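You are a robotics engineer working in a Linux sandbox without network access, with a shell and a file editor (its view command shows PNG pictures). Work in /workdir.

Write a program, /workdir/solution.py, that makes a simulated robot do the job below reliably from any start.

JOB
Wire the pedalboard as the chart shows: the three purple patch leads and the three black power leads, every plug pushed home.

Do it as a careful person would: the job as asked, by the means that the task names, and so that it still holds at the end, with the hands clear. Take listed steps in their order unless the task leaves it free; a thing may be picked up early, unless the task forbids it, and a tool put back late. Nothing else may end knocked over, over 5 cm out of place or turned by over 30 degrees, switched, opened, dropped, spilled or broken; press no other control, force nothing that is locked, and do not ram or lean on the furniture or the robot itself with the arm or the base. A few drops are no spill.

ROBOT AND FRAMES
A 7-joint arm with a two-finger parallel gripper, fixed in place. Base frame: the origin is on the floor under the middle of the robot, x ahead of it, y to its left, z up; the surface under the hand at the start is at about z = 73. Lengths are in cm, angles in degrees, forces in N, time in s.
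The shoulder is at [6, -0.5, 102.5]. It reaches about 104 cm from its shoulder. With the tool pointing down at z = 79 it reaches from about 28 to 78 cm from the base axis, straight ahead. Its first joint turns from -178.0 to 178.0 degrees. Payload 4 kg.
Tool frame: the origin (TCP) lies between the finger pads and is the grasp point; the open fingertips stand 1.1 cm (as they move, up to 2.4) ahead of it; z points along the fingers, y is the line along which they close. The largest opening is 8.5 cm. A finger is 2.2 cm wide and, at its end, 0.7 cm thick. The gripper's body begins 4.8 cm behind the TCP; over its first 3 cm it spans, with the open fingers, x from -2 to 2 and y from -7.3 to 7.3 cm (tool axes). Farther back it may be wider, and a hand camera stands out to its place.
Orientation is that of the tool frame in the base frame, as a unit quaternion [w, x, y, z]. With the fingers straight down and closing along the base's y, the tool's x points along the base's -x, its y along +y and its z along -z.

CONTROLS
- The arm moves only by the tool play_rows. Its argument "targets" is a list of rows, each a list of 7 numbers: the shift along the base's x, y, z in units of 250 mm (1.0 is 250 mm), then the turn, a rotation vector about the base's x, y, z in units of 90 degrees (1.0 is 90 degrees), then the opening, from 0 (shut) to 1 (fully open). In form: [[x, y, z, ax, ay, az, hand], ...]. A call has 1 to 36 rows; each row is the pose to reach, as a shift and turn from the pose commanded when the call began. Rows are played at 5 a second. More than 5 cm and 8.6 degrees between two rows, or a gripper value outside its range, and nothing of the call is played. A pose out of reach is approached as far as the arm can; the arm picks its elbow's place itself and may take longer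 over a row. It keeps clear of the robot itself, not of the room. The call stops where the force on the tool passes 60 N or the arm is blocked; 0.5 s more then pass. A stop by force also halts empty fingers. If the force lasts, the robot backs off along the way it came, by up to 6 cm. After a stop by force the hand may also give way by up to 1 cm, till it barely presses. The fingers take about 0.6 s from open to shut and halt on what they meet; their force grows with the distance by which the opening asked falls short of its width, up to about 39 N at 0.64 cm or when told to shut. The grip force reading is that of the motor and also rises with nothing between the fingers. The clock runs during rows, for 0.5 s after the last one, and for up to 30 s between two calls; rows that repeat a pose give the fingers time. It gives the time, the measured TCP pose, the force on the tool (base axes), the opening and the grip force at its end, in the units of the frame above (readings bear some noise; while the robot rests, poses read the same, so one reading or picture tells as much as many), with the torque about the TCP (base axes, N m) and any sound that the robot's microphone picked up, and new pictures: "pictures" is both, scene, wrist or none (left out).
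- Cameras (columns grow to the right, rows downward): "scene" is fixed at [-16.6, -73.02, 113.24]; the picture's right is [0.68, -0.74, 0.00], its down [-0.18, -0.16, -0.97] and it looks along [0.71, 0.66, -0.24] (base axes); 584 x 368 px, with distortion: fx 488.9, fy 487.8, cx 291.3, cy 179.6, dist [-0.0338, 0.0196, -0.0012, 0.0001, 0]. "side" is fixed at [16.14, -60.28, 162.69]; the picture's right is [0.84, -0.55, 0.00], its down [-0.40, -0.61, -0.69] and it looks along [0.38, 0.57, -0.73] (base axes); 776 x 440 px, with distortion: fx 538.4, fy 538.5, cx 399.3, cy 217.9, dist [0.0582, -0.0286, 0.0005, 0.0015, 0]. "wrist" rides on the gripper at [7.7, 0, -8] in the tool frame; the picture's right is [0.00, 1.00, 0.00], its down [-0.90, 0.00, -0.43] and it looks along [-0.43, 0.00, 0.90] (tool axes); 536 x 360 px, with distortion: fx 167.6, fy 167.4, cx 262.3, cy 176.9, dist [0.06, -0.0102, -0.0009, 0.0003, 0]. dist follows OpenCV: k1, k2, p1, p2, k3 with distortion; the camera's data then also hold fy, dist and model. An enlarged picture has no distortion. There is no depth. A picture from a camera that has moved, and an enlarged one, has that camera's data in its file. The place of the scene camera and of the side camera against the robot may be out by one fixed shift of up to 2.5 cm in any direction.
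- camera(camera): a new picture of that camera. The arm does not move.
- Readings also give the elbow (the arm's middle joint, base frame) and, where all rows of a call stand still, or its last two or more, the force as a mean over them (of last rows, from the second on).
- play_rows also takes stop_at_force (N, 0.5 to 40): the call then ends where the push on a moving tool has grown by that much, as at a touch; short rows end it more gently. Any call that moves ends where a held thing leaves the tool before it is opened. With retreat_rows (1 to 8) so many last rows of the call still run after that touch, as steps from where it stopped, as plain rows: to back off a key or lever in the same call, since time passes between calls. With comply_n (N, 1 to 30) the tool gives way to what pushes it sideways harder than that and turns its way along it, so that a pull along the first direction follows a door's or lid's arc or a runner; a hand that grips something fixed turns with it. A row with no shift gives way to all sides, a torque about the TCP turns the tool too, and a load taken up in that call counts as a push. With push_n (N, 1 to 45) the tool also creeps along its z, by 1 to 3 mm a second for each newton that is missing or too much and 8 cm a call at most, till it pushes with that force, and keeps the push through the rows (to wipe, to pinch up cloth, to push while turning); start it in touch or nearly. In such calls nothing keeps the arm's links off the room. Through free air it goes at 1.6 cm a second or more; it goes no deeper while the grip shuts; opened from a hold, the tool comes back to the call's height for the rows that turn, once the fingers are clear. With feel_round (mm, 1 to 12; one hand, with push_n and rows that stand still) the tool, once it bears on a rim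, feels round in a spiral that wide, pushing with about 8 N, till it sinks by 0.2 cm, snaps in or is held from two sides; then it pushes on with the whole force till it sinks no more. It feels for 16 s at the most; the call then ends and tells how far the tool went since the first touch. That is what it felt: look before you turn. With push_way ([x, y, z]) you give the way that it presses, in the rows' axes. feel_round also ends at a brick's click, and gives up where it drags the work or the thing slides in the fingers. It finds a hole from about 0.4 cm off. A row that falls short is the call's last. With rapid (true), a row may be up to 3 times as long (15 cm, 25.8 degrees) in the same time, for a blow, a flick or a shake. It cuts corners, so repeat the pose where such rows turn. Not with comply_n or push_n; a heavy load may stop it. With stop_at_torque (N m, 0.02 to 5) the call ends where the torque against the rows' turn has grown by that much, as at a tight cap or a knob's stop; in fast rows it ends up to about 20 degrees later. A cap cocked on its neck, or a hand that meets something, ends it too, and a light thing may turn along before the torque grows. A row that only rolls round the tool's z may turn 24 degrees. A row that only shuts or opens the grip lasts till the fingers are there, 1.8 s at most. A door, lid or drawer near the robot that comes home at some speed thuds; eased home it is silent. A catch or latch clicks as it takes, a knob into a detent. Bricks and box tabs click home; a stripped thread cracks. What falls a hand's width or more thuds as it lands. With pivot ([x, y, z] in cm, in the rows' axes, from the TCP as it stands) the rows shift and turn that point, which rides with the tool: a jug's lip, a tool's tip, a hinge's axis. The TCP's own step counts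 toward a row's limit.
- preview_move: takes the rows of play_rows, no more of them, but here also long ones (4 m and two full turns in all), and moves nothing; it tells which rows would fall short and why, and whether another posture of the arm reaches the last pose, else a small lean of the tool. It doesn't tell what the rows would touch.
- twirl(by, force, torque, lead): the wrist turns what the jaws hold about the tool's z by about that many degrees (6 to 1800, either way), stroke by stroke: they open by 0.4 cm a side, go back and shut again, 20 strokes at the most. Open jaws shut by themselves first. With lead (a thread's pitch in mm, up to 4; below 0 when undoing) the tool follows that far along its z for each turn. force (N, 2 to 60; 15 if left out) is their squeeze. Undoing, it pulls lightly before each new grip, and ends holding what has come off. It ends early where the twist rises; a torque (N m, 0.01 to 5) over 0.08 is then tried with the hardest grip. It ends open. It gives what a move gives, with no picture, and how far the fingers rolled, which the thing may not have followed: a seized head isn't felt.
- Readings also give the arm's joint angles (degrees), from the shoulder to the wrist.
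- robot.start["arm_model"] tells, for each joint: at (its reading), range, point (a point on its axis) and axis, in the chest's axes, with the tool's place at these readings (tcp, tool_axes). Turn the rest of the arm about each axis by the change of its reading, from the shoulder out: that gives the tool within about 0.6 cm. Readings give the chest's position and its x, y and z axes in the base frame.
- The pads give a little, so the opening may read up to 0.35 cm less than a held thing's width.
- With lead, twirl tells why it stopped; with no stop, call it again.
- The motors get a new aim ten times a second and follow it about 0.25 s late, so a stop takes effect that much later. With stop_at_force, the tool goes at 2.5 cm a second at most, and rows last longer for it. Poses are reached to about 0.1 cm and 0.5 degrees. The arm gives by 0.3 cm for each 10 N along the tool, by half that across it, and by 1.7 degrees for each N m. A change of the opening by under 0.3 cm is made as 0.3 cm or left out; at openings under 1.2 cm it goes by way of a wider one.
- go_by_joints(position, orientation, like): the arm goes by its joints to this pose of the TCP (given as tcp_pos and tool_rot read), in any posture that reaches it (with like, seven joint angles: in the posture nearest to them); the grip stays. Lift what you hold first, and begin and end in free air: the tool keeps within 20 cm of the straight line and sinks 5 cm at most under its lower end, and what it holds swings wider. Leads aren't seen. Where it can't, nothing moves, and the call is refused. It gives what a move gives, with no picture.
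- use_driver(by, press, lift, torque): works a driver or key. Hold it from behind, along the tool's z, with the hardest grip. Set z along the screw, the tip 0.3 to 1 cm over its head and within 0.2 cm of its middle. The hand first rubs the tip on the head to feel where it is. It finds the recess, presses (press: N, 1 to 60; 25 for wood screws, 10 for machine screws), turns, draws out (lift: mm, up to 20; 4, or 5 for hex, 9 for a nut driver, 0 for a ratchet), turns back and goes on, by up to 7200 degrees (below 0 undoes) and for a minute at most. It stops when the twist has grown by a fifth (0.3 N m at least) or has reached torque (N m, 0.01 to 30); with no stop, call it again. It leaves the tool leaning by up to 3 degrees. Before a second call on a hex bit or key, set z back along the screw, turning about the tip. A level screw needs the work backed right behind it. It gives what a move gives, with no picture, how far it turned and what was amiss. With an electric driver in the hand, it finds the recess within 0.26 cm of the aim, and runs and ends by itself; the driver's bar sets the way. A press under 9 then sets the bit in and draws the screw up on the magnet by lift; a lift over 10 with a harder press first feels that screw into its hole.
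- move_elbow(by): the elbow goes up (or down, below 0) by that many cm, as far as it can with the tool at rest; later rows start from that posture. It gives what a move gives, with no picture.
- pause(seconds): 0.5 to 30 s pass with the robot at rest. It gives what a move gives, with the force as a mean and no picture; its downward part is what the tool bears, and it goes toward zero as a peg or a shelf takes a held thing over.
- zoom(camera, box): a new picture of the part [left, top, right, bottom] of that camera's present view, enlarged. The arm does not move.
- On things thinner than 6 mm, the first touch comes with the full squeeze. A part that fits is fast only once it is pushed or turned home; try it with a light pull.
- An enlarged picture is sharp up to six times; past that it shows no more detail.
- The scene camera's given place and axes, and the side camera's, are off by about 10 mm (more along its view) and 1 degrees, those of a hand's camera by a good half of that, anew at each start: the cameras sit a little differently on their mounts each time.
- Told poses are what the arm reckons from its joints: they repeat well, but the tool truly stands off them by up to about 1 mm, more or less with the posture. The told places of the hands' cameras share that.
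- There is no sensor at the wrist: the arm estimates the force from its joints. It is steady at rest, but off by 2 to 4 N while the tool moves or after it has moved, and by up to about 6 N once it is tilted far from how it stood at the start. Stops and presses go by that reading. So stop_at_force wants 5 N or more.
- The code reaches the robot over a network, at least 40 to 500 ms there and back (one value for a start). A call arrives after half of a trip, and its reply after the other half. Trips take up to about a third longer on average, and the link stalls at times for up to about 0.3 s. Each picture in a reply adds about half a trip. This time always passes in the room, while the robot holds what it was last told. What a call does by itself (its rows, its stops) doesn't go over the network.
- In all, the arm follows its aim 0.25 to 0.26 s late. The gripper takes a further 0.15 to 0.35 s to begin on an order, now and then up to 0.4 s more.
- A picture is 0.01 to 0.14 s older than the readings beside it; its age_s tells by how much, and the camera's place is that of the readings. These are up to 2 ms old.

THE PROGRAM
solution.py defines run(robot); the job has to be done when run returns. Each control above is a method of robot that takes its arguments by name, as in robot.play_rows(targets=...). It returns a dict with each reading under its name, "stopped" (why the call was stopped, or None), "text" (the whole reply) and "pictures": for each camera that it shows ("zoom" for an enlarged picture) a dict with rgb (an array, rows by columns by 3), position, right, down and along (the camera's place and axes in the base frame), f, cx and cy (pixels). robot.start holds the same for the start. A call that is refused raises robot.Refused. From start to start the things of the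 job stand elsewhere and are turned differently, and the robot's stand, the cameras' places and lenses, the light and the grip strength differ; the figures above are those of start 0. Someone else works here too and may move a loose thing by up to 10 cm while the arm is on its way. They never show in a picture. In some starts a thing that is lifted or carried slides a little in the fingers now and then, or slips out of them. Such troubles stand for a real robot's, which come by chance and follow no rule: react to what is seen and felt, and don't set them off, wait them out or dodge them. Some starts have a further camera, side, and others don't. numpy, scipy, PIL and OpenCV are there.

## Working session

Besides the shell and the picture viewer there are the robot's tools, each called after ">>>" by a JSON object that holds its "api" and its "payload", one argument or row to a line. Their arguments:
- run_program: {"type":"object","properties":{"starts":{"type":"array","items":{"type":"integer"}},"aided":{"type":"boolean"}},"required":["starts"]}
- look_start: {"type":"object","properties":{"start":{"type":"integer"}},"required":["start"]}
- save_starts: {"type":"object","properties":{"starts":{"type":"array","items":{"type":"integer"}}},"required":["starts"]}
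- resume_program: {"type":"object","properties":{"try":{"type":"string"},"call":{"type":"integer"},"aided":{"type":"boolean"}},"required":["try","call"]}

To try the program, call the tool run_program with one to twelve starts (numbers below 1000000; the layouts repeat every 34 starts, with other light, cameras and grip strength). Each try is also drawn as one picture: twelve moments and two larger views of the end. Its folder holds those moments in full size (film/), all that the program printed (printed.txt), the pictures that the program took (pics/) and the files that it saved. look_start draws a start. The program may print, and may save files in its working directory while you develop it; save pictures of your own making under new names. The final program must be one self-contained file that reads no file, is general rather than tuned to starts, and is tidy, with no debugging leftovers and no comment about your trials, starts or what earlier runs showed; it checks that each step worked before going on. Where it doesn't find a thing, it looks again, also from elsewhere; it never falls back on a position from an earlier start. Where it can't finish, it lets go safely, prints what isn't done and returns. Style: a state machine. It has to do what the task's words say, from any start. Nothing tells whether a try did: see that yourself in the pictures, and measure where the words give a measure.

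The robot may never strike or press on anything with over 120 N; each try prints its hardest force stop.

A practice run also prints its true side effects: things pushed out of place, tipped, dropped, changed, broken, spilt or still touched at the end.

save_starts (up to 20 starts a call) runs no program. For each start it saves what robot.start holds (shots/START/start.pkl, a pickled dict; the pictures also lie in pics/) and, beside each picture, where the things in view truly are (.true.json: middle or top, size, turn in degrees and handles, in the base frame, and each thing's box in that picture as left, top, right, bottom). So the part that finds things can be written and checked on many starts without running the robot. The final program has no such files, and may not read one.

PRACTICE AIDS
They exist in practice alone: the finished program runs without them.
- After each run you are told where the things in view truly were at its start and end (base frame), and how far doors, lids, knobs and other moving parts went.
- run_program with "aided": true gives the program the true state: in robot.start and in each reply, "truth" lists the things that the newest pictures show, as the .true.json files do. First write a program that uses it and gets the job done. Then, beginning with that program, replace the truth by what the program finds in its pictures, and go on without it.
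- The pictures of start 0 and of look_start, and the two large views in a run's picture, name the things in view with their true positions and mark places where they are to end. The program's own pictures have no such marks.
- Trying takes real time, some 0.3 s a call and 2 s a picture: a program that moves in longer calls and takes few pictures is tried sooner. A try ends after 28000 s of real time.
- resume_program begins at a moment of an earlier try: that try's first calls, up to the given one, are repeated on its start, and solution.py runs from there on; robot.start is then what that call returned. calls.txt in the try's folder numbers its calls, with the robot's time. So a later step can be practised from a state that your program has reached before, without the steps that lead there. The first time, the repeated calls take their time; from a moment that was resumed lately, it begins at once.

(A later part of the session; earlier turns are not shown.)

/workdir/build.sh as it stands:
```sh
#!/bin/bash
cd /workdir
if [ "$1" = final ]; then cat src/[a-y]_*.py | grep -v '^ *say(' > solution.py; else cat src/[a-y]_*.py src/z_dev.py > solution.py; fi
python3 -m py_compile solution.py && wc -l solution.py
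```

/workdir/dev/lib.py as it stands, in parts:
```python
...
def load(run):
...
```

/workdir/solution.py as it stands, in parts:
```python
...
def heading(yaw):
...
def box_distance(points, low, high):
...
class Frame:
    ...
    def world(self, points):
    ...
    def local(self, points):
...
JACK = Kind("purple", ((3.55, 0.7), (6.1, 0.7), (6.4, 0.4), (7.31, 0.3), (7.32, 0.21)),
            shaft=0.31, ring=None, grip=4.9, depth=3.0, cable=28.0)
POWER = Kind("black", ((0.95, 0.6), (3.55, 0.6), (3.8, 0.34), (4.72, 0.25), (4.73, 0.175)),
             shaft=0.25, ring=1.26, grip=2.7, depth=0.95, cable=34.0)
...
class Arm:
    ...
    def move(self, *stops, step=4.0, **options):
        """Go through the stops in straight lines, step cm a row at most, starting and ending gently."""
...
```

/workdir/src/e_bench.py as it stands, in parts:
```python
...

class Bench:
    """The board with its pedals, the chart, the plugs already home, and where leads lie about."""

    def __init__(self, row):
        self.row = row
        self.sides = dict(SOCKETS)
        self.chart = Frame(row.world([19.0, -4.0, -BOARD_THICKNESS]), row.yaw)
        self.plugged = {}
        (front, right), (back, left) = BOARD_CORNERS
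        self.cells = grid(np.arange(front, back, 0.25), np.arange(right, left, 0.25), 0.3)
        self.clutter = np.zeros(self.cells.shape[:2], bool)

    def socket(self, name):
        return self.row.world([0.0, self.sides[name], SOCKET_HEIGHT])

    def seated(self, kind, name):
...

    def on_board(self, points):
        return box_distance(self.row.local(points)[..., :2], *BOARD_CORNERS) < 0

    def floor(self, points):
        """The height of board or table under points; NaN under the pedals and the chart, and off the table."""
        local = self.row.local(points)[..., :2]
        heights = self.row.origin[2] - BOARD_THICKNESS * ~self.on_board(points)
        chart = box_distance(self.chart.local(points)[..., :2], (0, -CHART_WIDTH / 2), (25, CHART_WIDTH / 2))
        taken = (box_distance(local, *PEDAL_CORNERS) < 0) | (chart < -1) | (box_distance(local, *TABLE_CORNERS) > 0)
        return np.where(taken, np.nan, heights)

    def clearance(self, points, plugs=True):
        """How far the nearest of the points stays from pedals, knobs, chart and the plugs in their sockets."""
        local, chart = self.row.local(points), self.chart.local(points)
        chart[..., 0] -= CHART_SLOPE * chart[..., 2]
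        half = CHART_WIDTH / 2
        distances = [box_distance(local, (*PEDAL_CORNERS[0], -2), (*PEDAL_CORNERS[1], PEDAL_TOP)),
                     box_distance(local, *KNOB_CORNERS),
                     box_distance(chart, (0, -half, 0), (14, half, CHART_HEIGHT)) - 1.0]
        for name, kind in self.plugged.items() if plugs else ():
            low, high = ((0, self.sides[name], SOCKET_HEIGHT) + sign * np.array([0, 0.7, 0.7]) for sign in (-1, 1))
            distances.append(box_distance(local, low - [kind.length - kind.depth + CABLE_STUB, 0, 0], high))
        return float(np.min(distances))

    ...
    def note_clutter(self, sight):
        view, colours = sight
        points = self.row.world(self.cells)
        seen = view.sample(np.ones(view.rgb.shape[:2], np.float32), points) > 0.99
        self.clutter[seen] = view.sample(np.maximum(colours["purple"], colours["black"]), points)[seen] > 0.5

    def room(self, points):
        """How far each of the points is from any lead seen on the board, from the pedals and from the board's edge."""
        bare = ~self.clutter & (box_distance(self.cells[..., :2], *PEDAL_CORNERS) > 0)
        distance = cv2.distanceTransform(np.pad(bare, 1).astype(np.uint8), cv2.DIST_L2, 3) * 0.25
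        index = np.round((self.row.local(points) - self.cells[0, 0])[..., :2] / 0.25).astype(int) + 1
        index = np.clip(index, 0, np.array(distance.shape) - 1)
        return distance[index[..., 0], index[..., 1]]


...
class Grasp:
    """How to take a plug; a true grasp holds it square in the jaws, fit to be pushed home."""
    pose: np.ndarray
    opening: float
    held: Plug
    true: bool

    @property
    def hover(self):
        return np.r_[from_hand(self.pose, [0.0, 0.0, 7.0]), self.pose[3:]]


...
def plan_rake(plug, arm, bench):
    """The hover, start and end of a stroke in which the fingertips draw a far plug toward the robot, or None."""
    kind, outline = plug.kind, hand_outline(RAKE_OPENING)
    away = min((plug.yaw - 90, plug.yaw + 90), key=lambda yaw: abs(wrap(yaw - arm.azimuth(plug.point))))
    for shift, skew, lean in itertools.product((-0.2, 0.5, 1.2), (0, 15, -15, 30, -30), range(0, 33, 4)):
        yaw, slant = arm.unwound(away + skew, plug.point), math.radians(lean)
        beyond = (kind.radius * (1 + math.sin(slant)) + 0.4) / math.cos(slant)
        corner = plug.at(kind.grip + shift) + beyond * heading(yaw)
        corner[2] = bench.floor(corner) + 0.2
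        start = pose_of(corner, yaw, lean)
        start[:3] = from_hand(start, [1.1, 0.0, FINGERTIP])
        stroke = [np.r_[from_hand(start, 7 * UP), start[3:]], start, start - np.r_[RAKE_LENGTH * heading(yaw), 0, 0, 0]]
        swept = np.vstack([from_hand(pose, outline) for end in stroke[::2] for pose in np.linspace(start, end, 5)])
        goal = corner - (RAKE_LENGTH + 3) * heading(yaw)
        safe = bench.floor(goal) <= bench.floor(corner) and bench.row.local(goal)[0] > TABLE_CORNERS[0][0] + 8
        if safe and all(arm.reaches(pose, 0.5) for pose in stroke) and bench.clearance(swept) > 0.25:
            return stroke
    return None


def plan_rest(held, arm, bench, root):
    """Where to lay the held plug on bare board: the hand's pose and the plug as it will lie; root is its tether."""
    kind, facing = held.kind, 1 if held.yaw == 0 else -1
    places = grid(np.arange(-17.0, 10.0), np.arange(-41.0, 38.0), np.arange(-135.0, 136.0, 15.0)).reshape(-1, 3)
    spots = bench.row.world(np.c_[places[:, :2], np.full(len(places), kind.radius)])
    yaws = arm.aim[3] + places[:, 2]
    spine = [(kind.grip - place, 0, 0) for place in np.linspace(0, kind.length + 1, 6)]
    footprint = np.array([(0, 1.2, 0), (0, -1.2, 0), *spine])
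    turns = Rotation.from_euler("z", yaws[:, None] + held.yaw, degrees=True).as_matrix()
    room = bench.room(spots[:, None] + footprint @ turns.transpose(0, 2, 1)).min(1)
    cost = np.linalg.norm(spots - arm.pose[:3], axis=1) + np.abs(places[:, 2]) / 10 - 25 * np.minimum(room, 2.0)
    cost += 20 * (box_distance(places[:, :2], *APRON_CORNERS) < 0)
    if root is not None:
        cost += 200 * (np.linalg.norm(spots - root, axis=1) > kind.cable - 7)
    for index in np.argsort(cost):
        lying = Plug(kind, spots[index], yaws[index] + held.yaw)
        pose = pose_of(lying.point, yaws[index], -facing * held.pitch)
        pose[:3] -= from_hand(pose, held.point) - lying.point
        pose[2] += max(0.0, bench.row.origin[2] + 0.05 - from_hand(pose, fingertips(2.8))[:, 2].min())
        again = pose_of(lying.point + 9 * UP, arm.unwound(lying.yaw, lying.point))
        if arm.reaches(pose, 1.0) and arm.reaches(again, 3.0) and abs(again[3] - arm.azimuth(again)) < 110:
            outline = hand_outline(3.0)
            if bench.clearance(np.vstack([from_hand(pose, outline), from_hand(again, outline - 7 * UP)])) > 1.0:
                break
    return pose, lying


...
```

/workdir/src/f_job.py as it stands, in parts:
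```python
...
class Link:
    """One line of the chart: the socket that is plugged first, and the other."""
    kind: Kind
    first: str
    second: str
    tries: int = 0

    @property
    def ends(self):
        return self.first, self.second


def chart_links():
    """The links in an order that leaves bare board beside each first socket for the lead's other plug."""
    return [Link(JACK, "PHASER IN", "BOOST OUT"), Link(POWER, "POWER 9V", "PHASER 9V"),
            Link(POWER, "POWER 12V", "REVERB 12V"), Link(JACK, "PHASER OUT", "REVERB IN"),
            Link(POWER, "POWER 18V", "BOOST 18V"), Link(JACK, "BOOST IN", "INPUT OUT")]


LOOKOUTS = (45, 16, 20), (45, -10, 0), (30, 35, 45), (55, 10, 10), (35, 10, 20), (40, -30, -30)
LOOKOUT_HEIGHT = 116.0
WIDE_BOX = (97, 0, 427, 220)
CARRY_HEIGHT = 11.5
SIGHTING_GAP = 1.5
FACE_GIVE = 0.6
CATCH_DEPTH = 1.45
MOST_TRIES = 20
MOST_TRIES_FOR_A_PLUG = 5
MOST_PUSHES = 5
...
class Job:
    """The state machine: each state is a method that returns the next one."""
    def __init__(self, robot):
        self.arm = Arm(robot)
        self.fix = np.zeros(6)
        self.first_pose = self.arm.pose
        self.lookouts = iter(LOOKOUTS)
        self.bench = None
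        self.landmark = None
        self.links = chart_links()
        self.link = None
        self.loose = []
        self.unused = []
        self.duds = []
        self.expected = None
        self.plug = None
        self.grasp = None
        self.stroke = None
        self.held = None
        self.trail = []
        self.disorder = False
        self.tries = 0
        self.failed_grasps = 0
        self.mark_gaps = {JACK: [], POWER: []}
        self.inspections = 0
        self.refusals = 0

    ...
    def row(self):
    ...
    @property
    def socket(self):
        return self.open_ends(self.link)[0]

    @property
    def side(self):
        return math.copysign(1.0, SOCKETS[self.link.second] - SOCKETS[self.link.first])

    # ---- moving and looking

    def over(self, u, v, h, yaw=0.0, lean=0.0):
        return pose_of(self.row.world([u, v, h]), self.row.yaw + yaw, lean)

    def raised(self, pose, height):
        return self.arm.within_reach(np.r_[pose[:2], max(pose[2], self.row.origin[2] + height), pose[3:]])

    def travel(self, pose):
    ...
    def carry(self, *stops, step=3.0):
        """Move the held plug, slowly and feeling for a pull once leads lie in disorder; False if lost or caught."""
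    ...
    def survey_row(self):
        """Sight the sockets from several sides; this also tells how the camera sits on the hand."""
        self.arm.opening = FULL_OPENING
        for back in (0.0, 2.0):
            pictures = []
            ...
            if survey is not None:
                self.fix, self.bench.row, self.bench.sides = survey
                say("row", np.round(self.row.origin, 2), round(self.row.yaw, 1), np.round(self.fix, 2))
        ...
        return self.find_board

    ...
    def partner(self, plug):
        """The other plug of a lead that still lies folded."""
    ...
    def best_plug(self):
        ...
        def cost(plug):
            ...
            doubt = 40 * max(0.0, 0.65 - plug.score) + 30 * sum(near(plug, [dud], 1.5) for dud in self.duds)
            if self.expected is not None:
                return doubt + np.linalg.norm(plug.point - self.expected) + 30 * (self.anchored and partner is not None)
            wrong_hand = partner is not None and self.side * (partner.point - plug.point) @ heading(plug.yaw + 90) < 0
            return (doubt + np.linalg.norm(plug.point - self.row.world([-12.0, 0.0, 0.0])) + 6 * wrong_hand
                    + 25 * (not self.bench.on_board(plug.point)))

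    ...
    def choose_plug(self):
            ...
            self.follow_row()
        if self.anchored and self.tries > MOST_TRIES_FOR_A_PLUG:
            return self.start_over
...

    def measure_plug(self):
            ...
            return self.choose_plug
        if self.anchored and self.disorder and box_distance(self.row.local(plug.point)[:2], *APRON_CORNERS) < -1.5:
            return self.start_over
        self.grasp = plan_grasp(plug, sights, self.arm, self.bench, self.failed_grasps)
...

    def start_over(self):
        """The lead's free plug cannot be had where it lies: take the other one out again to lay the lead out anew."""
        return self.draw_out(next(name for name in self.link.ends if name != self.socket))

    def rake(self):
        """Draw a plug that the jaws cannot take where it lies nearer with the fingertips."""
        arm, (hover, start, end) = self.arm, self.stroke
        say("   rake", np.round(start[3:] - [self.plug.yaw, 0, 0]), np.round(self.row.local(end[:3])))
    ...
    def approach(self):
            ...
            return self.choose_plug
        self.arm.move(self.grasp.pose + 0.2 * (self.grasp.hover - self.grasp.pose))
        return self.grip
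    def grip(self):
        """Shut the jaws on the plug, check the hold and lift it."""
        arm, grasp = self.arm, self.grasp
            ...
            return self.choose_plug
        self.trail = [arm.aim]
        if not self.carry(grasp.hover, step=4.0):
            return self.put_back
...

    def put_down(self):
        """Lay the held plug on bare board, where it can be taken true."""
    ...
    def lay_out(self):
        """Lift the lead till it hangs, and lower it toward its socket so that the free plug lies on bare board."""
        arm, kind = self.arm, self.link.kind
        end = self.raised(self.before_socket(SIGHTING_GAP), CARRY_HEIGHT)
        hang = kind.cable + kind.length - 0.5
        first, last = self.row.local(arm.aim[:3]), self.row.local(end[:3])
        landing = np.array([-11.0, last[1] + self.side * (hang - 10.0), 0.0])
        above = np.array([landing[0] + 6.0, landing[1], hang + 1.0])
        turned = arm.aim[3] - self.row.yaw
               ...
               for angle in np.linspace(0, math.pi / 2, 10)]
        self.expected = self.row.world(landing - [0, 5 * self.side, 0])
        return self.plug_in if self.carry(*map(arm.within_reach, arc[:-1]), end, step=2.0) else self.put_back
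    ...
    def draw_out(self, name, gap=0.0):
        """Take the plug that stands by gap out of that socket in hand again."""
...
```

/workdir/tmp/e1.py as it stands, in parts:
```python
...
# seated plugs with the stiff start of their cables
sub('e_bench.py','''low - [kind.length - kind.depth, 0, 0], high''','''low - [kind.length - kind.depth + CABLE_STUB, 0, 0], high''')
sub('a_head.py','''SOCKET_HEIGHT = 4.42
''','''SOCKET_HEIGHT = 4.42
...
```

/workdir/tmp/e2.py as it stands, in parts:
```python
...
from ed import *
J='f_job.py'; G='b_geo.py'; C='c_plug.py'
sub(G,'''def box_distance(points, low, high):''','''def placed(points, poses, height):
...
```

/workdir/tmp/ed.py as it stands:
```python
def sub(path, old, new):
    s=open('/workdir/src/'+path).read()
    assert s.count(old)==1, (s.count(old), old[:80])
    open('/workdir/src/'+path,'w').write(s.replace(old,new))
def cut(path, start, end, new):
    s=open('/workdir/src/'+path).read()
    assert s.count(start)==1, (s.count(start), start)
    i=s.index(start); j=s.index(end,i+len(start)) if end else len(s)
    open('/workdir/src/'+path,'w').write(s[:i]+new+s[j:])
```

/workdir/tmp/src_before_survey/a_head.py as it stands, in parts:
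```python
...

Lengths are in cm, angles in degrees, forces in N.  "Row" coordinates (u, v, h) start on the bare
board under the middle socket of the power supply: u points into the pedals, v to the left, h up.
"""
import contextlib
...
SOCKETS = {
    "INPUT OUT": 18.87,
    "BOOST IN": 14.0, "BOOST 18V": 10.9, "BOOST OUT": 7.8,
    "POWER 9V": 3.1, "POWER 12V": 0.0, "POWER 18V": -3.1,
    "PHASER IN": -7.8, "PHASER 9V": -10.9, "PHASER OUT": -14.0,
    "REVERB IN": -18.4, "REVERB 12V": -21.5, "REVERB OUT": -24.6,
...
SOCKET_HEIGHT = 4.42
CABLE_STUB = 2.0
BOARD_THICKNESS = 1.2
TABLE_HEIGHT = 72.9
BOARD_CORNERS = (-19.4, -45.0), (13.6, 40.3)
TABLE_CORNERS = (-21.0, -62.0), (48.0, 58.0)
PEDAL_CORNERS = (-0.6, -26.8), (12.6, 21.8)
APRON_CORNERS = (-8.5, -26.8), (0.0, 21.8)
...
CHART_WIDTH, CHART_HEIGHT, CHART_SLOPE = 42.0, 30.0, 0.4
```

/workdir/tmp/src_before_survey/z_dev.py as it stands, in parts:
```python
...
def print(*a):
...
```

```bash
cd /workdir && python3 tmp/odd.py 025 61205 | tr '|' '\n' | cut -c1-130 | head -60; python3 tmp/odd.py 025 | grep -v start61205 | sed 's/c[0-9]* in hand[^|]*| *//g; s/c[0-9]* !![^|]*| *//g; s/c[0-9]* grasp False[^|]*| *//g; s/c[0-9]* put down[^|]*|* *//g' | cut -c1-400
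```

```text
== 025_start61205 c227 stop 1.88 15 
 c228 press 2.14 21 3 
 c229 MISS PHASER OUT 
 c274 POWER 18V plug [ 25.7 -29.8 -0.6] 85 free 0.90 -7 score 0.69 0.88 
 c274 no grasp 
 c289 grasp False [ 0. 0. -7.] short -0.05 width 1.12 
 c292 put down [ 9. -33. 1.] 55 back 11 
 c339 grasp False [-20. 0. 0.] short 0.05 width 1.12 
 c342 put down [-11. 9. 1.] 25 back 6 
 c349 follow 0.96 [-4.81 -1.02] 7.93 
 c362 grasp False [-48. 0. 0.] short -0.06 width 1.12 
 c365 put down [-10. -0. 1.] -14 back 6 
 c371 follow 0.90 [-5.02 -2.35] 11.55 
 c393 BOOST 18V plug [-3.7 4.4 0.6] 28 free 0.33 10 score 0.35 0.40 
 c421 BOOST 18V plug [-3.6 4.4 0.6] 24 free 0.31 10 score 0.34 0.40 
 c426 draw out POWER 18V 1.08 
 c427 heard pop 
 c538 draw out POWER 18V 1.12 
 c539 heard pop 
 c664 !! ['row 6 (row 6: joint 4 at its end ; short by 0.7 cm and 0.0 degrees)' 
 c666 put down [ 2. 28. 1.] 0 back 6 
 c669 heard thud, thud 
 c693 BOOST IN plug [-2.4 6. 0.7] -158 free 2.45 19 score 0.17 0.25 
 c735 BOOST IN plug [-2.4 6. 0.7] -159 free 1.46 16 score 0.17 0.24 
 c777 BOOST IN plug [-2.4 6. 0.7] -159 free 1.02 11 score 0.18 0.23 
 c819 BOOST IN plug [-2.4 5.9 0.7] -158 free 1.84 16 score 0.17 0.25 
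 c861 BOOST IN plug [-2.4 5.9 0.7] -158 free 1.09 10 score 0.17 0.23 
 c903 BOOST IN plug [-2.4 6. 0.7] -159 free 1.03 13 score 0.16 0.23 
 c930 Traceback (most recent call last): 
   File "solution.py", line 1627, in run 
     job=Job(r); job.run() 
                 ~~~~~~~^^ 
   File "solution.py", line 1014, in run 
     state = state() 
   File "solution.py", line 1286, in choose_plug 
     self.search_everywhere() 
     ~~~~~~~~~~~~~~~~~~~~~~^^ 
   File "solution.py", line 1131, in search_everywhere 
     self.search(self.row.world([u, v, 0.0])) 
     ~~~~~~~~~~~^^^^^^^^^^^^^^^^^^^^^^^^^^^^^ 
   File "solution.py", line 1112, in search 
     sight = self.look(point, distance) 
   File "solution.py", line 1104, in look 
     self.travel(pose) 
     ~~~~~~~~~~~^^^^^^ 
   File "solution.py", line 1064, in travel 
     if self.arm.move(*stops): 
        ~~~~~~~~~~~~~^^^^^^^^ 
   File "solution.py", line 695, in move 
     done = self.play([*poses, poses[-1]], **options) 
   File "solution.py", line 676, in play 
     reply = self.robot.play_rows(targets=rows, **options) 
   File "solution.py", line 1618, in call 
     if rep.get('time_s',0)>_LIMIT: raise RuntimeError('dev time limit') 
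                                    ^^^^^^^^^^^^^^^^^^^^^^^^^^^^^^^^^^^^ 
 RuntimeError: dev time limit 
 
== 025_start1020 c247 stop 2.05 15 | c288 gripped 0.52 d-0.51 y0.05 (0.8 0.6) 1.08 | 
== 025_start20401 c91 stop 1.97 15 | c153 POWER 12V plug [ 7.7 -33.6 0.6] -1 free 0.25 -6 score 0.55 0.61 | c313 BOOST 18V plug [-10.1 14.4 0.6] 90 free 0.24 -13 score 0.50 0.66 PROPPED | c409 seat POWER 12V 0.08 0.02 0.52
== 025_start30602 c66 MISS PHASER IN | c73 MISS PHASER IN | c80 press 2.31 20 0 | c81 MISS PHASER IN | c88 stop 2.16 15 | c315 gripped 0.36 d-0.43 y0.07 (0.8 0.6) 1.12 | c348 in hand 0.10 d0.14 y-0.10 (0.8 1.2) 1.16
== 025_start40803 c217 gripped 0.02 d-0.04 y0.02 (0.9 1.2) 1.27 TILT 1.6 | c228 press 2.20 22 5 | c229 MISS PHASER OUT | c236 stop 1.89 15 | 
== 025_start51004 c309 BOOST 18V plug [-10.3 11. 0.6] 76 free 0.20 -10 score 0.72 0.85 PROPPED | 
== 025_start71406 c153 POWER 12V plug [ 7.7 -33.6 0.6] -1 free 0.29 -5 score 0.64 0.69 | c213 gripped 0.02 d-0.02 y-0.02 (0.9 1.2) 1.29 TILT 1.4 | c292 gripped 0.52 d-0.57 y0.10 (0.7 0.7) 1.11 | c347 gripped 0.03 d-0.07 y-0.04 (0.8 1.2) 1.29 TILT 1.7
== 025_start81607 c250 stop 2.07 15 | 
== 025_start91808 c288 gripped 0.32 d-0.43 y0.08 (0.9 1.0) 1.12 | 
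== 025_start102009 
== 025_start112210 c66 stop 1.91 15 | c279 in hand 0.31 d0.04 y-0.08 (0.9 1.1) 1.12
== 025_start122411 c224 stop 2.03 15
```

View /workdir/runs/025_start61205/film.png

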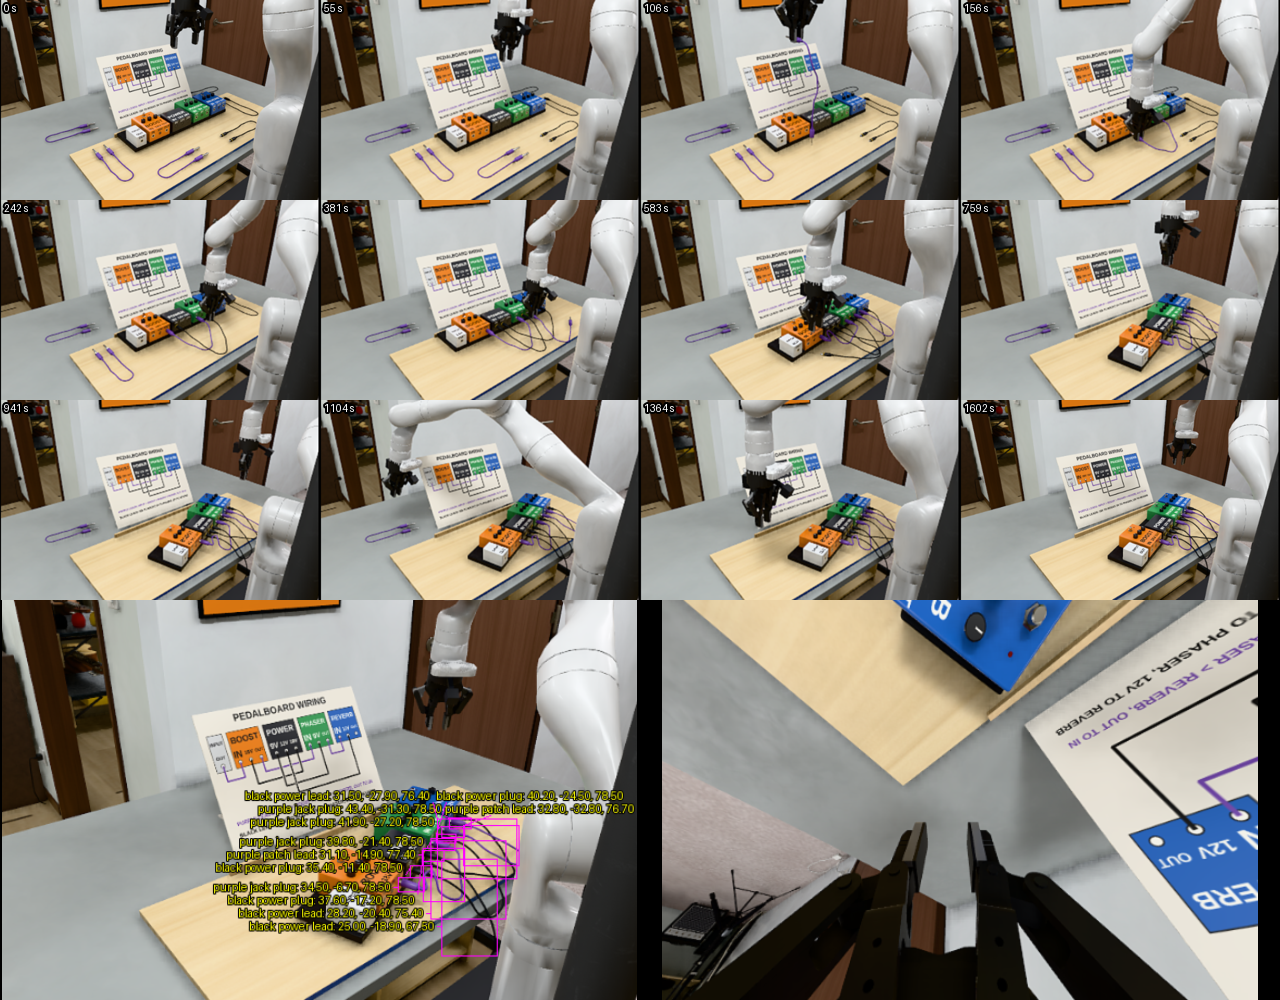

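```bash
cd /workdir && sed -n '/^\[31[0-9] /,/^\[39[0-9] /p' runs/025_start61205/notes.txt | cut -c1-140 | head -30; python3 tmp/trace.py 025_start61205:325-368 | cut -c1-90; python3 tmp/show.py 4 440 025_start61205:326-365
```

```text
[310 510s]    grasp True [0. 0. 0.] short -0.02 width 1.12
[312 511s]    gripped 0.10 d-0.15 y0.04 (1.0 0.8) 1.12 
[320 534s]    in hand 0.10 d0.05 y-0.02 (1.0 1.1) 1.08
[320 534s]    socket [ 0.02 -0.02]
[322 537s]    stop 0.41 9
[323 538s]    press 0.74 12 2 
[324 539s]    press 1.15 9 1 snap
[334 552s] BOOST 18V plug [-6.9  7.8  0.6] 45 free -0.05 -1 score 0.75 0.75 
[339 559s]    grasp False [-20.   0.   0.] short 0.05 width 1.12
[342 561s]    put down [-11.   9.   1.] 25 back 6
[349 575s]    follow 0.96 [-4.81 -1.02] 7.93
[351 577s]    follow 0.98 [-0.06 -0.03] 0.17
[357 585s] BOOST 18V plug [-5.7 10.2  0.6] 34 free 0.03 -2 score 0.88 0.88 
[362 592s]    grasp False [-48.   0.   0.] short -0.06 width 1.12
[365 595s]    put down [-10.  -0.   1.] -14 back 6
[371 607s]    follow 0.90 [-5.02 -2.35] 11.55
[373 609s]    follow 0.97 [-0.14 -0.03] 0.19
[393 641s] BOOST 18V plug [-3.7  4.4  0.6] 28 free 0.33 10 score 0.35 0.40 
025_start61205
  325 [-1.5 -3.   6.3] [-0.  0. -0.] [-0.  1.  1.] 1.8  
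  326 [-1.5 -3.  13.5] [ 0. -0.  0.] [1. 1. 0.] 1.8  
  327 [-1.5 -3.  13.5] [ 0. -0.  0.] [1. 0. 0.] 1.8  
  328 [-6.1 20.  20. ] [ 0. -0.  0.] [ 1. -0. -0.] 1.8  
  330 [-5.7 11.9 14.6] [ 0.  0. -0.] [0. 0. 0.] 1.8  
  332 [ 3.   3.7 14.6] [0. 0. 0.] [-0.  1.  0.] 1.8  
  334 [-6.8  7.8  9.5] [25. -0. -0.] [ 0. -0. -0.] 3.79  
  336 [-6.9  7.7  3.8] [25. -0.  0.] [ 0.  0. -0.] 3.79  
  337 [-6.8  7.8  2.4] [25.  0.  0.] [ 1. -0.  1.] 3.79  
  338 [-6.8  7.8  2.5] [25.  0.  0.] [ 2. -1.  4.] 1.12  
  339 [-6.8  7.8  9.7] [25. -0. -0.] [ 0. -1. -4.] 1.12  
  340 [-6.8  7.8 12.2] [25. -0. -0.] [  3.  -0. -12.] 1.12  
  342 [-11.3   8.7   4.1] [25. -0. -0.] [-7. -5.  6.] 1.12  
  343 [-11.6   8.4   3.3] [24. -1. -1.] [-5. -4.  6.] 1.12  stopped in row 6: the force on
  344 [-11.8   8.3   3.4] [23. -1. -2.] [-1.  2.  0.] 2.76  
  345 [-11.2   8.7  11.4] [25. -0. -1.] [2. 0. 0.] 2.81  
  346 [-11.3   8.6  11.4] [25. -0. -1.] [1. 1. 0.] 2.81  
  347 [ 4.1 -4.  30. ] [ 0. -0.  0.] [ 0. -1. -1.] 2.81  
  349 [-0.2 -4.4 30. ] [ 8. -0. -0.] [ 0. -0. -0.] 2.81  
  351 [-6.   9.6 20.5] [ 8. -0.  0.] [ 1. -1.  0.] 2.81  
  353 [-10.4  13.3  14.7] [ 8. -0.  0.] [ 1.  0. -0.] 2.81  
  355 [-2.3  4.5 14.6] [ 8. -0.  0.] [-0.  1. -1.] 2.81  
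  357 [-12.6   7.5   9.5] [-6.  0.  0.] [ 0.  0. -0.] 6.0  
  359 [-12.5   7.5   3.8] [-6.  0.  0.] [0. 0. 0.] 6.0  
  360 [-12.5   7.5   2.5] [-5. -0. -0.] [1. 1. 2.] 6.0  
  361 [-12.4   7.1   2.8] [-6.  0. -1.] [ 1. -8.  7.] 1.12  
  362 [-12.6   7.4   9.3] [-5. -0.  0.] [-0. -1. -1.] 1.12  
  363 [-12.6   7.3  12.5] [-5. -0. -0.] [ 1. -6. -6.] 1.12  
  365 [-16.   -2.    4.1] [-5. -0.  0.] [-5.  3.  3.] 1.15  
  366 [-15.9  -2.1   3.1] [-5. -0.  0.] [-2.  3.  4.] 1.2  stopped in row 7: the force on 
  367 [-15.8  -2.1   3.2] [-5. -0.  0.] [0. 1. 2.] 2.71  
  368 [-15.8  -2.2  11.5] [-5. -0.  0.] [0. 1. 1.] 2.76  
```

View /workdir/tmp/show.png

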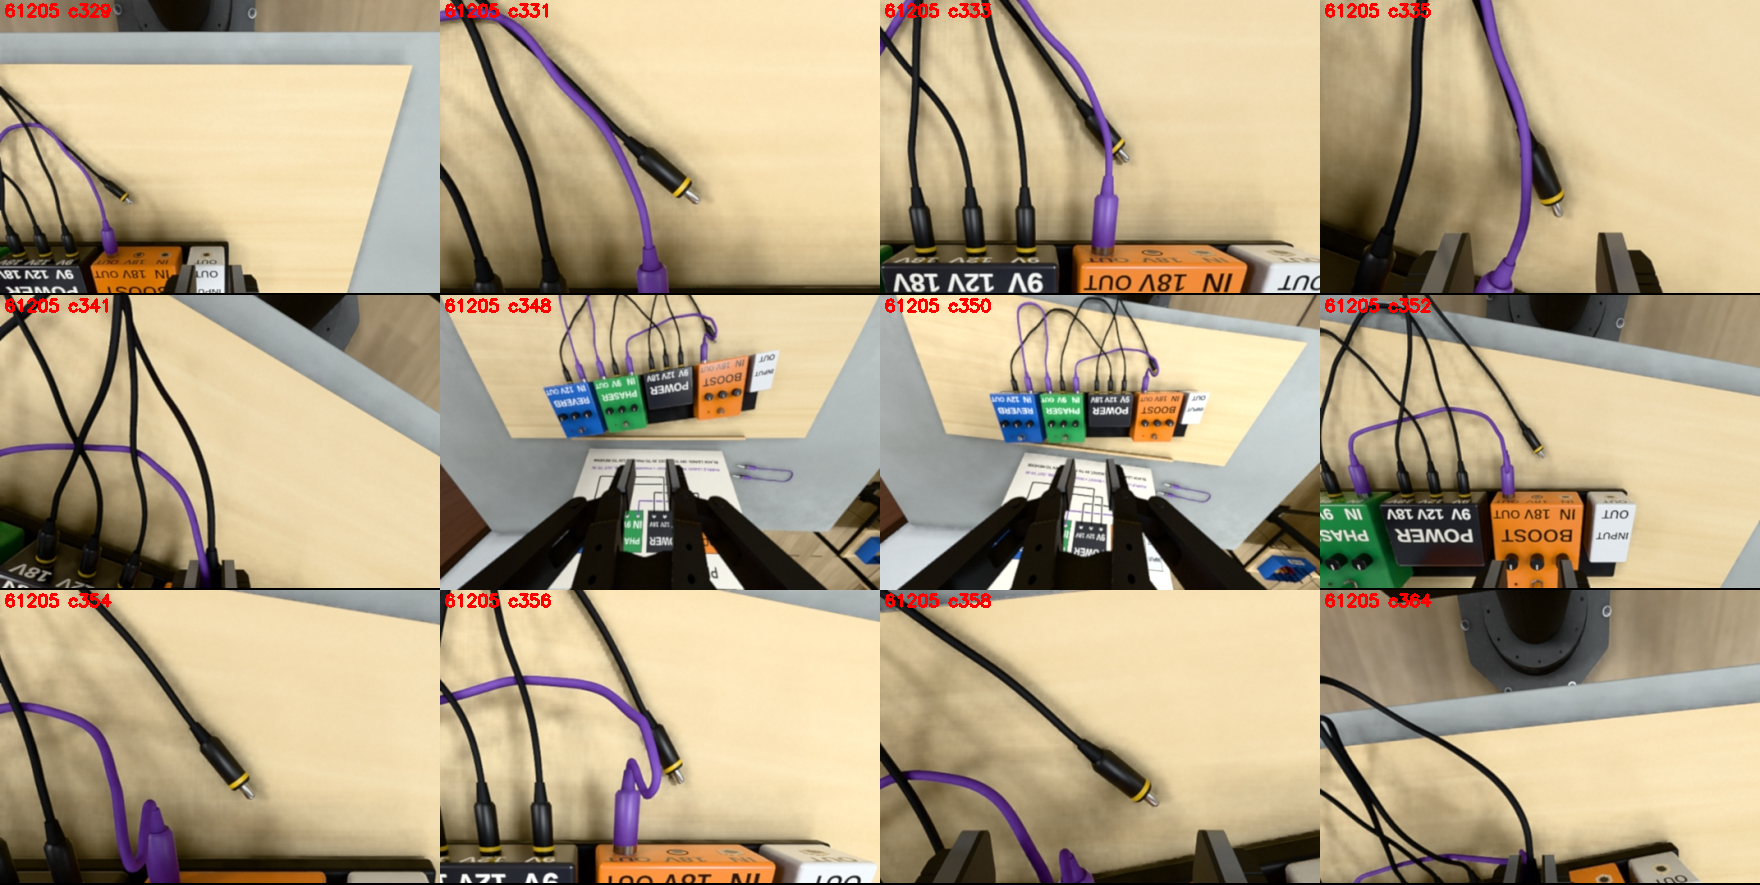

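```bash
cd /workdir && cat > tmp/land.py <<'E'
import sys,re,glob,collections,numpy as np,pickle
D=collections.defaultdict(list); F=[]
for d in sorted(sum((glob.glob('runs/%s_start*'%r) for r in sys.argv[1:]),[])):
    seen=set(); txt=open(d+'/notes.txt').read()
    for m in re.finditer(r'\] ([A-Z]+ \w+) plug \[([^\]]*)\] (-?\d+)',txt):
        n=m.group(1)
        if n in seen: continue
        seen.add(n); D[n].append([*map(float,m.group(2).split()[:2]),float(m.group(3))])
    L=pickle.load(open(d+'/log.pkl','rb'))
    for m in re.finditer(r'\[(\d+) \d+s\] +grasp (\w+)',txt):
        c=int(m.group(1)); 
        pr=[i for i in range(c-6,min(c+8,len(L))) if L[i][0]=='play_rows' and isinstance(L[i][2],dict)]
        before=[i for i in pr if i<c]; after=[i for i in pr if i>=c]
        if len(before)<4 or len(after)<2: continue
        f=lambda i:np.array(L[i][2].get('mean force',L[i][2]['force']))
        F.append((d[5:],c,f(before[-4]),f(before[-1]),f(after[0]),f(after[1])))
np.set_printoptions(precision=1,suppress=True,linewidth=200)
for n in ('BOOST OUT','PHASER 9V','REVERB 12V','REVERB IN','BOOST 18V','INPUT OUT'):
    a=np.array(D[n]); print(n,len(a),'u',np.percentile(a[:,0],[0,10,50,90,100]),'v',np.percentile(a[:,1],[0,10,50,90,100]),'yaw',np.percentile(a[:,2],[0,10,50,90,100]))
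for k,name in ((3,'grip'),(4,'hover'),(5,'next')):
    a=np.array([x[k]-x[2] for x in F]); n=np.linalg.norm(a,axis=1)
    print(name,len(a),'norm',np.percentile(n,[50,90,99,99.7,100]),'z',np.percentile(a[:,2],[0,0.3,1,50,99,100]))
    if k>3: print([(F[i][0],F[i][1],a[i]) for i in np.argsort(-n)[:4]])
E
python3 tmp/land.py 022 023 024 025
```

```text
BOOST OUT 47 u [-12.9 -12.7 -12.2 -11.7 -11.5] v [1.2 2.2 3.3 6.  6.5] yaw [44.  45.6 50.  57.  61. ]
PHASER 9V 47 u [-12.1 -12.1 -12.  -11.7 -11.5] v [-16.6 -16.4 -16.3 -16.1 -16. ] yaw [-87. -71. -68. -67. -67.]
REVERB 12V 47 u [-12.  -11.9 -11.8 -11.7 -11.1] v [-20.2 -19.7 -19.5 -19.3 -18.6] yaw [-69. -68. -67. -67. -67.]
REVERB IN 47 u [-14.6 -13.5 -12.4 -11.2 -10.4] v [-29.  -27.1 -26.  -24.1 -23.7] yaw [-70. -58. -53. -48. -41.]
BOOST 18V 47 u [-14.9 -13.7 -11.4 -10.6  -6.9] v [ 7.8 11.1 15.1 18.4 19.6] yaw [ 45.   66.   78.   85.4 103. ]
INPUT OUT 45 u [-14.6 -13.6 -12.3 -10.8  -9.9] v [23.1 24.1 26.  27.6 31.3] yaw [ 37.   46.   55.   63.2 123. ]
grip 651 norm [1.9 3.1 4.3 4.9 8.5] z [-3.1 -2.8 -1.9  1.   3.8  5.9]
hover 651 norm [1.7 3.  4.5 5.  6.8] z [-6.4 -4.5 -3.9 -0.8  1.8  2.6]
[('023_start47', 54, array([-1.4, -1.9, -6.4])), ('022_start41', 142, array([ 2.5,  1.9, -4.4])), ('022_start41', 167, array([-0.1, -0.5, -5. ])), ('025_start1020', 361, array([-1.1,  2. , -4.4]))]
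next 651 norm [ 1.8  3.1  4.6  5.7 11.7] z [-11.4  -4.5  -3.7  -0.6   2.2   3.1]
[('025_start61205', 339, array([  2.6,  -0.2, -11.4])), ('025_start61205', 362, array([ 0.7, -6.1, -5.4])), ('023_start48', 242, array([-2.5, -2.2, -4.4])), ('023_start48', 213, array([-2.9,  1.4, -3.9]))]
```

```bash
cd /workdir && python3 - <<'E'
import re,glob
for f in sorted(glob.glob('runs/0[12]*_start*/notes.txt')):
    t=open(f).read(); o=[]
    for m in re.finditer(r'\[(\d+) \d+s\] +(follow [\d.]+|socket) \[([^\]]*)\] ?(-?[\d.]+)?',t):
        v=[float(x) for x in m.group(3).split()]
        if max(map(abs,v))>0.7: o.append('c%s %s %s %s'%(m.group(1),m.group(2)[:6],v,m.group(4)))
    p=[float(x) for x in re.findall(r'press [\d.]+ (\d+)',t)]
    if o: print(f[5:-10],o[:4],'max press',max(p or [0]))
E
python3 tmp/show.py 2 800 025_start61205:25,348
```

```text
Traceback (most recent call last):
  File "<stdin>", line 5, in <module>
ValueError: could not convert string to float: 'array([0.01,'
```

View /workdir/tmp/show.png

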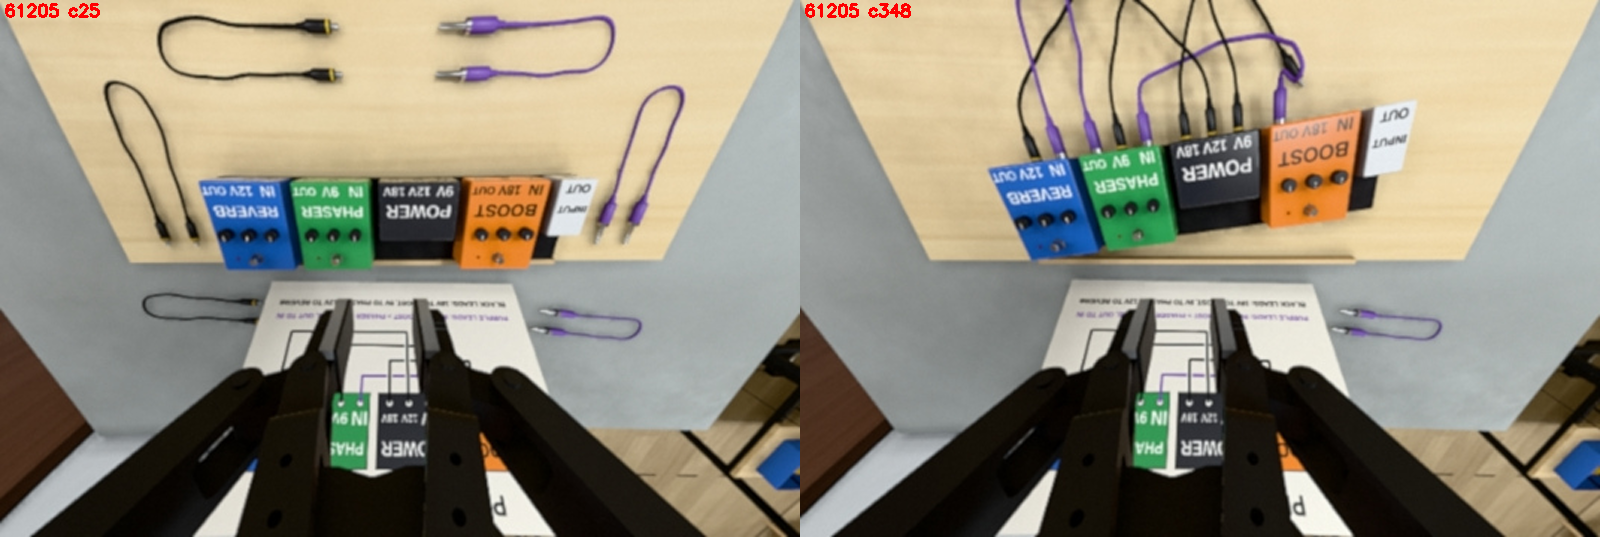

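```bash
cd /workdir && cp -r src tmp/src_before_arch && python3 - <<'E'
import sys; sys.path.insert(0,'tmp')
from ed import *
# frames
cut('e_bench.py','class Bench:','        self.chart = Frame','''class Bench:
    """The wooden board, the pedal row on it, the chart, the plugs already home, and where leads lie about."""

    def __init__(self, row, sides=SOCKETS):
        self.row = row
        self.board = copy.deepcopy(row)
        self.sides = sides
''')
cut('e_bench.py','    def on_board(self, points):','    def clearance','''    def on_board(self, points):
        return box_distance(self.board.local(points)[..., :2], *BOARD_CORNERS) < 0

    def floor(self, points):
        """The height of board or table under points; NaN under the pedals and the chart, and off the table."""
        heights = self.row.origin[2] - BOARD_THICKNESS * ~self.on_board(points)
        pedals = box_distance(self.row.local(points)[..., :2], *PEDAL_CORNERS)
        chart = box_distance(self.chart.local(points)[..., :2], (0, -CHART_WIDTH / 2), (25, CHART_WIDTH / 2))
        table = box_distance(self.board.local(points)[..., :2], *TABLE_CORNERS)
        return np.where((pedals < 0) | (chart < -1) | (table > 0), np.nan, heights)

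    def under_cables(self, points):
        """Whether points lie where the cables arch down from the plugs in their sockets."""
        u, v, _ = self.row.local(points).T
        beside = np.any([np.abs(v - self.sides[name]) < ARCH_SPREAD for name in self.plugged], 0)
        return beside & (-ARCH_LENGTH < u) & (u < 0)

''')
sub('e_bench.py','points = self.row.world(self.cells)','points = self.board.world(self.cells)')
sub('e_bench.py','''        bare = ~self.clutter & (box_distance(self.cells[..., :2], *PEDAL_CORNERS) > 0)
''','''        bare = ~self.clutter & np.isfinite(self.floor(self.board.world(self.cells)))
''')
sub('e_bench.py','np.round((self.row.local(points) - self.cells[0, 0])','np.round((self.board.local(points) - self.cells[0, 0])')
sub('e_bench.py','and bench.row.local(goal)[0] > TABLE','and bench.board.local(goal)[0] > TABLE')
sub('e_bench.py','spots = bench.row.world(np.c_[places','spots = bench.board.world(np.c_[places')
sub('e_bench.py','''    cost += 20 * (box_distance(places[:, :2], *APRON_CORNERS) < 0)
''','''    cost += 20 * (box_distance(bench.row.local(spots)[:, :2], *APRON_CORNERS) < 0)
    cost += 100 * bench.under_cables(spots + heading(bench.row.yaw))
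''')
sub('a_head.py','CABLE_STUB = 2.0\n','CABLE_STUB, ARCH_LENGTH, ARCH_SPREAD = 2.0, 9.0, 4.5\n')
sub('a_head.py','''"Row" coordinates (u, v, h) start on the bare
board under the middle socket of the power supply: u points into the pedals, v to the left, h up.''','''"Row" coordinates (u, v, h) start on the bare
board under the middle socket of the power supply: u points into the pedals, v to the left, h up.
The board's coordinates are those that the row has when it is first found.''')
sub('f_job.py','self.fix, self.bench.row, self.bench.sides = survey','''self.fix, row, sides = survey
                self.bench = Bench(row, sides)''')
# links
cut('f_job.py','    """One line of the chart','    tries: int','''    """One line of the chart: the socket plugged first, the other, and to which side (1: left) the lead is laid out."""
    kind: Kind
    first: str
    second: str
    side: int
''')
cut('f_job.py','    return [Link(JACK, "PHASER IN"','\n\n\nLOOKOUTS','''    return [Link(JACK, "PHASER IN", "BOOST OUT", 1), Link(POWER, "POWER 9V", "PHASER 9V", -1),
            Link(POWER, "POWER 12V", "REVERB 12V", -1), Link(JACK, "PHASER OUT", "REVERB IN", -1),
            Link(POWER, "POWER 18V", "BOOST 18V", 1), Link(JACK, "BOOST IN", "INPUT OUT", 1)]''')
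cut('f_job.py','''    @property
    def side(self):''','    # ---- moving and looking','')
sub('f_job.py','''            wrong_hand = partner is not None and self.side * (partner.point - plug.point) @ heading(plug.yaw + 90) < 0
''','''            outward = heading(plug.yaw + 90 * self.link.side)
            wrong_hand = partner is not None and (partner.point - plug.point) @ outward < 0
''')
sub('f_job.py','''            if self.expected is not None:
                return doubt''','''            doubt += 25 * (not self.anchored and self.bench.under_cables(plug.point))
            if self.expected is not None:
                return doubt''')
sub('f_job.py','''        landing = np.array([-11.0, last[1] + self.side * (hang - 10.0), 0.0])
''','''        landing = self.row.world([-11.0, last[1] + self.link.side * (hang - 10.0), 0.0])
        landing = self.row.local(board.world(np.clip(board.local(landing), *LANDING_CORNERS)))
''')
sub('f_job.py','''        arm, kind = self.arm, self.link.kind
        end = self.raised(self.before''','''        arm, kind, board = self.arm, self.link.kind, self.bench.board
        end = self.raised(self.before''')
sub('f_job.py','5 * self.side, 0])','5 * self.link.side, 0])')
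sub('a_head.py','KNOB_CORNERS','LANDING_CORNERS = (-12.0, -42.0, 0.0), (0.0, 39.0, 0.0)\nKNOB_CORNERS')
sub('f_job.py','''        if self.anchored and self.disorder and box_distance(self.row.local(plug.point)[:2], *APRON_CORNERS) < -1.5:
''','''        if self.anchored and self.bench.under_cables(plug.point):
''')
cut('f_job.py','    def start_over(self):','    def rake','''    def start_over(self):
        """The lead's free plug cannot be had where it lies: take the other out and lay the lead from the other socket."""
        link, free = self.link, self.socket
        link.first, link.second = free, next(name for name in link.ends if name != free)
        return self.draw_out(link.second)

''')
# lift
sub('f_job.py','''        self.arm.move(self.grasp.pose + 0.2''','''        self.idle_force = self.arm.force
        self.arm.move(self.grasp.pose + 0.2''')
sub('f_job.py','        self.trail = []\n','        self.idle_force = None\n        self.trail = []\n')
sub('f_job.py','"""Shut the jaws on the plug, check the hold and lift it."""','"""Shut the jaws on the plug and check the hold."""')
cut('f_job.py','''        self.trail = [arm.aim]
''','''    def put_down''','''        return self.lift

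    def lift(self):
        """Raise the plug, and feel whether it has caught on another cable."""
        hover, self.trail = self.grasp.hover, []
        for stop in (hover, self.raised(hover, CARRY_HEIGHT + 1)):
            if not self.carry(stop) or np.linalg.norm(self.arm.force - self.idle_force) > CAUGHT_FORCE:
                return self.put_back
        if not self.grasp.true:
            return self.put_down
        return self.bring if self.anchored else self.lay_out

''')
sub('f_job.py','CATCH_DEPTH = 1.45\n','CATCH_DEPTH = 1.45\nCAUGHT_FORCE = 6.5\n')
sub('f_job.py','''        if self.anchored and self.tries > MOST_TRIES_FOR_A_PLUG:''','''        if self.anchored and self.tries > MOST_TRIES_FOR_A_PLUG:''')
E
./build.sh; awk 'length>120 && !/say\(/ {print FNR": "$0}' solution.py | head -4; cat tmp/hook.py; cat tmp/plan.py
```

```text
1656 solution.py
1337:         """The lead's free plug cannot be had where it lies: take the other out and lay the lead from the other socket."""
1629:     _TXT.append('[%d %.0fs] '%(len(_LOG),next((r['time_s'] for _,_,r in _LOG[::-1] if isinstance(r,dict) and 'time_s' in r),0))+' '.join(str(x) for x in a))
1640:             if n=='play_rows' and (rep['stopped'] and 'as much as was asked' not in rep['stopped'] or 'out of reach' in rep['text']):
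1641:                 print('!!',rep['stopped'],[l for l in rep['text'].split('\n') if 'out of reach' in l],rep['joint angles'])

# ---- fault hook (dev only)
import sys as _sys
_PLAN={}   # start x -> list of faults
def _state():
    f=_sys._getframe(); names=[]
    while f: names.append(f.f_code.co_name); f=f.f_back
    return names
_old_init=Job.__init__
def _init(job,robot):
    _old_init(job,robot); faults=list(_PLAN[round(robot.start['tcp_pos'][0],1)]); raw=robot.play_rows; count={}
    def play_rows(**k):
        names=_state()
        for f in faults:
            kind,state,socket,nth,share=f
            if kind=='short' or state not in names or job.link is None or not job.open_ends(job.link) or job.socket!=socket or len(k['targets'])<5: continue
            count[f]=count.get(f,0)+1
            if count[f]<nth: continue
            faults.remove(f); print('FAULT',f)
            if kind=='refuse': raise robot.Refused('test')
            rows=k['targets'][:max(1,int(share*len(k['targets'])))]
            raw(targets=rows); raw(targets=[[0,0,0,0,0,0,0.6]]*6); r=raw(targets=[[0,0,0,0,0,0,0.0]]*4)
            return dict(r,stopped='the held thing left the tool')
        return raw(**k)
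    robot.play_rows=play_rows
    push=job.push_home
    def push_home(up):
        f=next((f for f in faults if f[0]=='short' and f[2]==job.socket),None)
        if f is None: return push(up)
        faults.remove(f); print('FAULT',f); ahead=np.r_[heading(job.row.yaw),0,0,0]; face=job.before_socket(0.0)
        job.arm.move(face-0.6*ahead); job.arm.move(face+f[4]*ahead,step=0.25); return True,0
    job.push_home=push_home
Job.__init__=_init
_LIMIT=1700
_PLAN.update({41.4: [('drop', 'lay_out', 'PHASER IN', 1, 0.5), ('drop', 'bring', 'PHASER 9V', 1, 0.7)], 44.7: [('drop', 'lay_out', 'POWER 9V', 2, 0.1), ('drop', 'bring', 'REVERB IN', 1, 0.9)], 46.0: [('drop', 'lay_out', 'PHASER OUT', 2, 0.7), ('drop', 'put_down', 'POWER 18V', 2, 0.3)], 45.3: [('short', '', 'BOOST OUT', 0, 1.7), ('short', '', 'REVERB 12V', 0, 0.35)], 38.5: [('refuse', 'bring', 'BOOST OUT', 1, 0), ('refuse', 'measure_plug', 'POWER 9V', 1, 0), ('short', '', 'INPUT OUT', 0, 0.0), ('drop', 'line_up', 'BOOST 18V', 1, 0.5)], 13.0: [('drop', 'lay_out', 'POWER 18V', 1, 0.9), ('drop', 'put_down', 'BOOST IN', 2, 0.4)], 45.2: [('drop', 'lay_out', 'POWER 12V', 2, 0.9), ('drop', 'grip', 'PHASER OUT', 3, 0.9), ('drop', 'bring', 'BOOST OUT', 1, 0.95)], 34.5: [('drop', 'lay_out', 'BOOST IN', 2, 0.6), ('drop', 'bring', 'BOOST 18V', 1, 0.6)]})
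```

```bash
cd /workdir && python3 - <<'E'
import sys; sys.path.insert(0,'tmp')
from ed import *
sub('f_job.py','''        """The lead's free plug cannot be had where it lies: take the other out and lay the lead from the other socket."""
        link, free = self.link, self.socket
''','''        """The lead's free plug cannot be had where it lies: draw its other one and begin at the other socket."""
        link, free, self.disorder = self.link, self.socket, True
''')
E
python3 - <<'E'
import pickle
for s in (61205,1020,20401,30602,51004,40803,102009):
    print(s,round(pickle.load(open(f'/workdir/runs/025_start{s}/log.pkl','rb'))[0][2]['tcp_pos'][0],2),end='; ')
E
cat > tmp/hook2.py <<'E'

# ---- forced start-over (dev only)
_old_init=Job.__init__
def _init(job,robot):
    _old_init(job,robot); todo=set(_PLAN.get(round(robot.start['tcp_pos'][0],2),())); measure=job.measure_plug
    def measure_plug():
        if job.anchored and job.socket in todo:
            todo.discard(job.socket); print('FAULT start over',job.socket); return job.start_over
        return measure()
    job.measure_plug=measure_plug
Job.__init__=_init
E
```

```text
61205 45.35; 1020 45.84; 20401 45.82; 30602 37.81; 51004 28.12; 40803 22.61; 102009 39.57; 
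```

```bash
cd /workdir && ./build.sh && cat tmp/hook2.py >> solution.py && echo '_PLAN={45.84:["BOOST 18V"],45.82:["BOOST 18V","INPUT OUT"],37.81:["BOOST OUT"],28.12:["PHASER 9V","REVERB IN"],22.61:["REVERB 12V"]}; _LIMIT=1800' >> solution.py && python3 -m py_compile solution.py
```

```text
1656 solution.py
```

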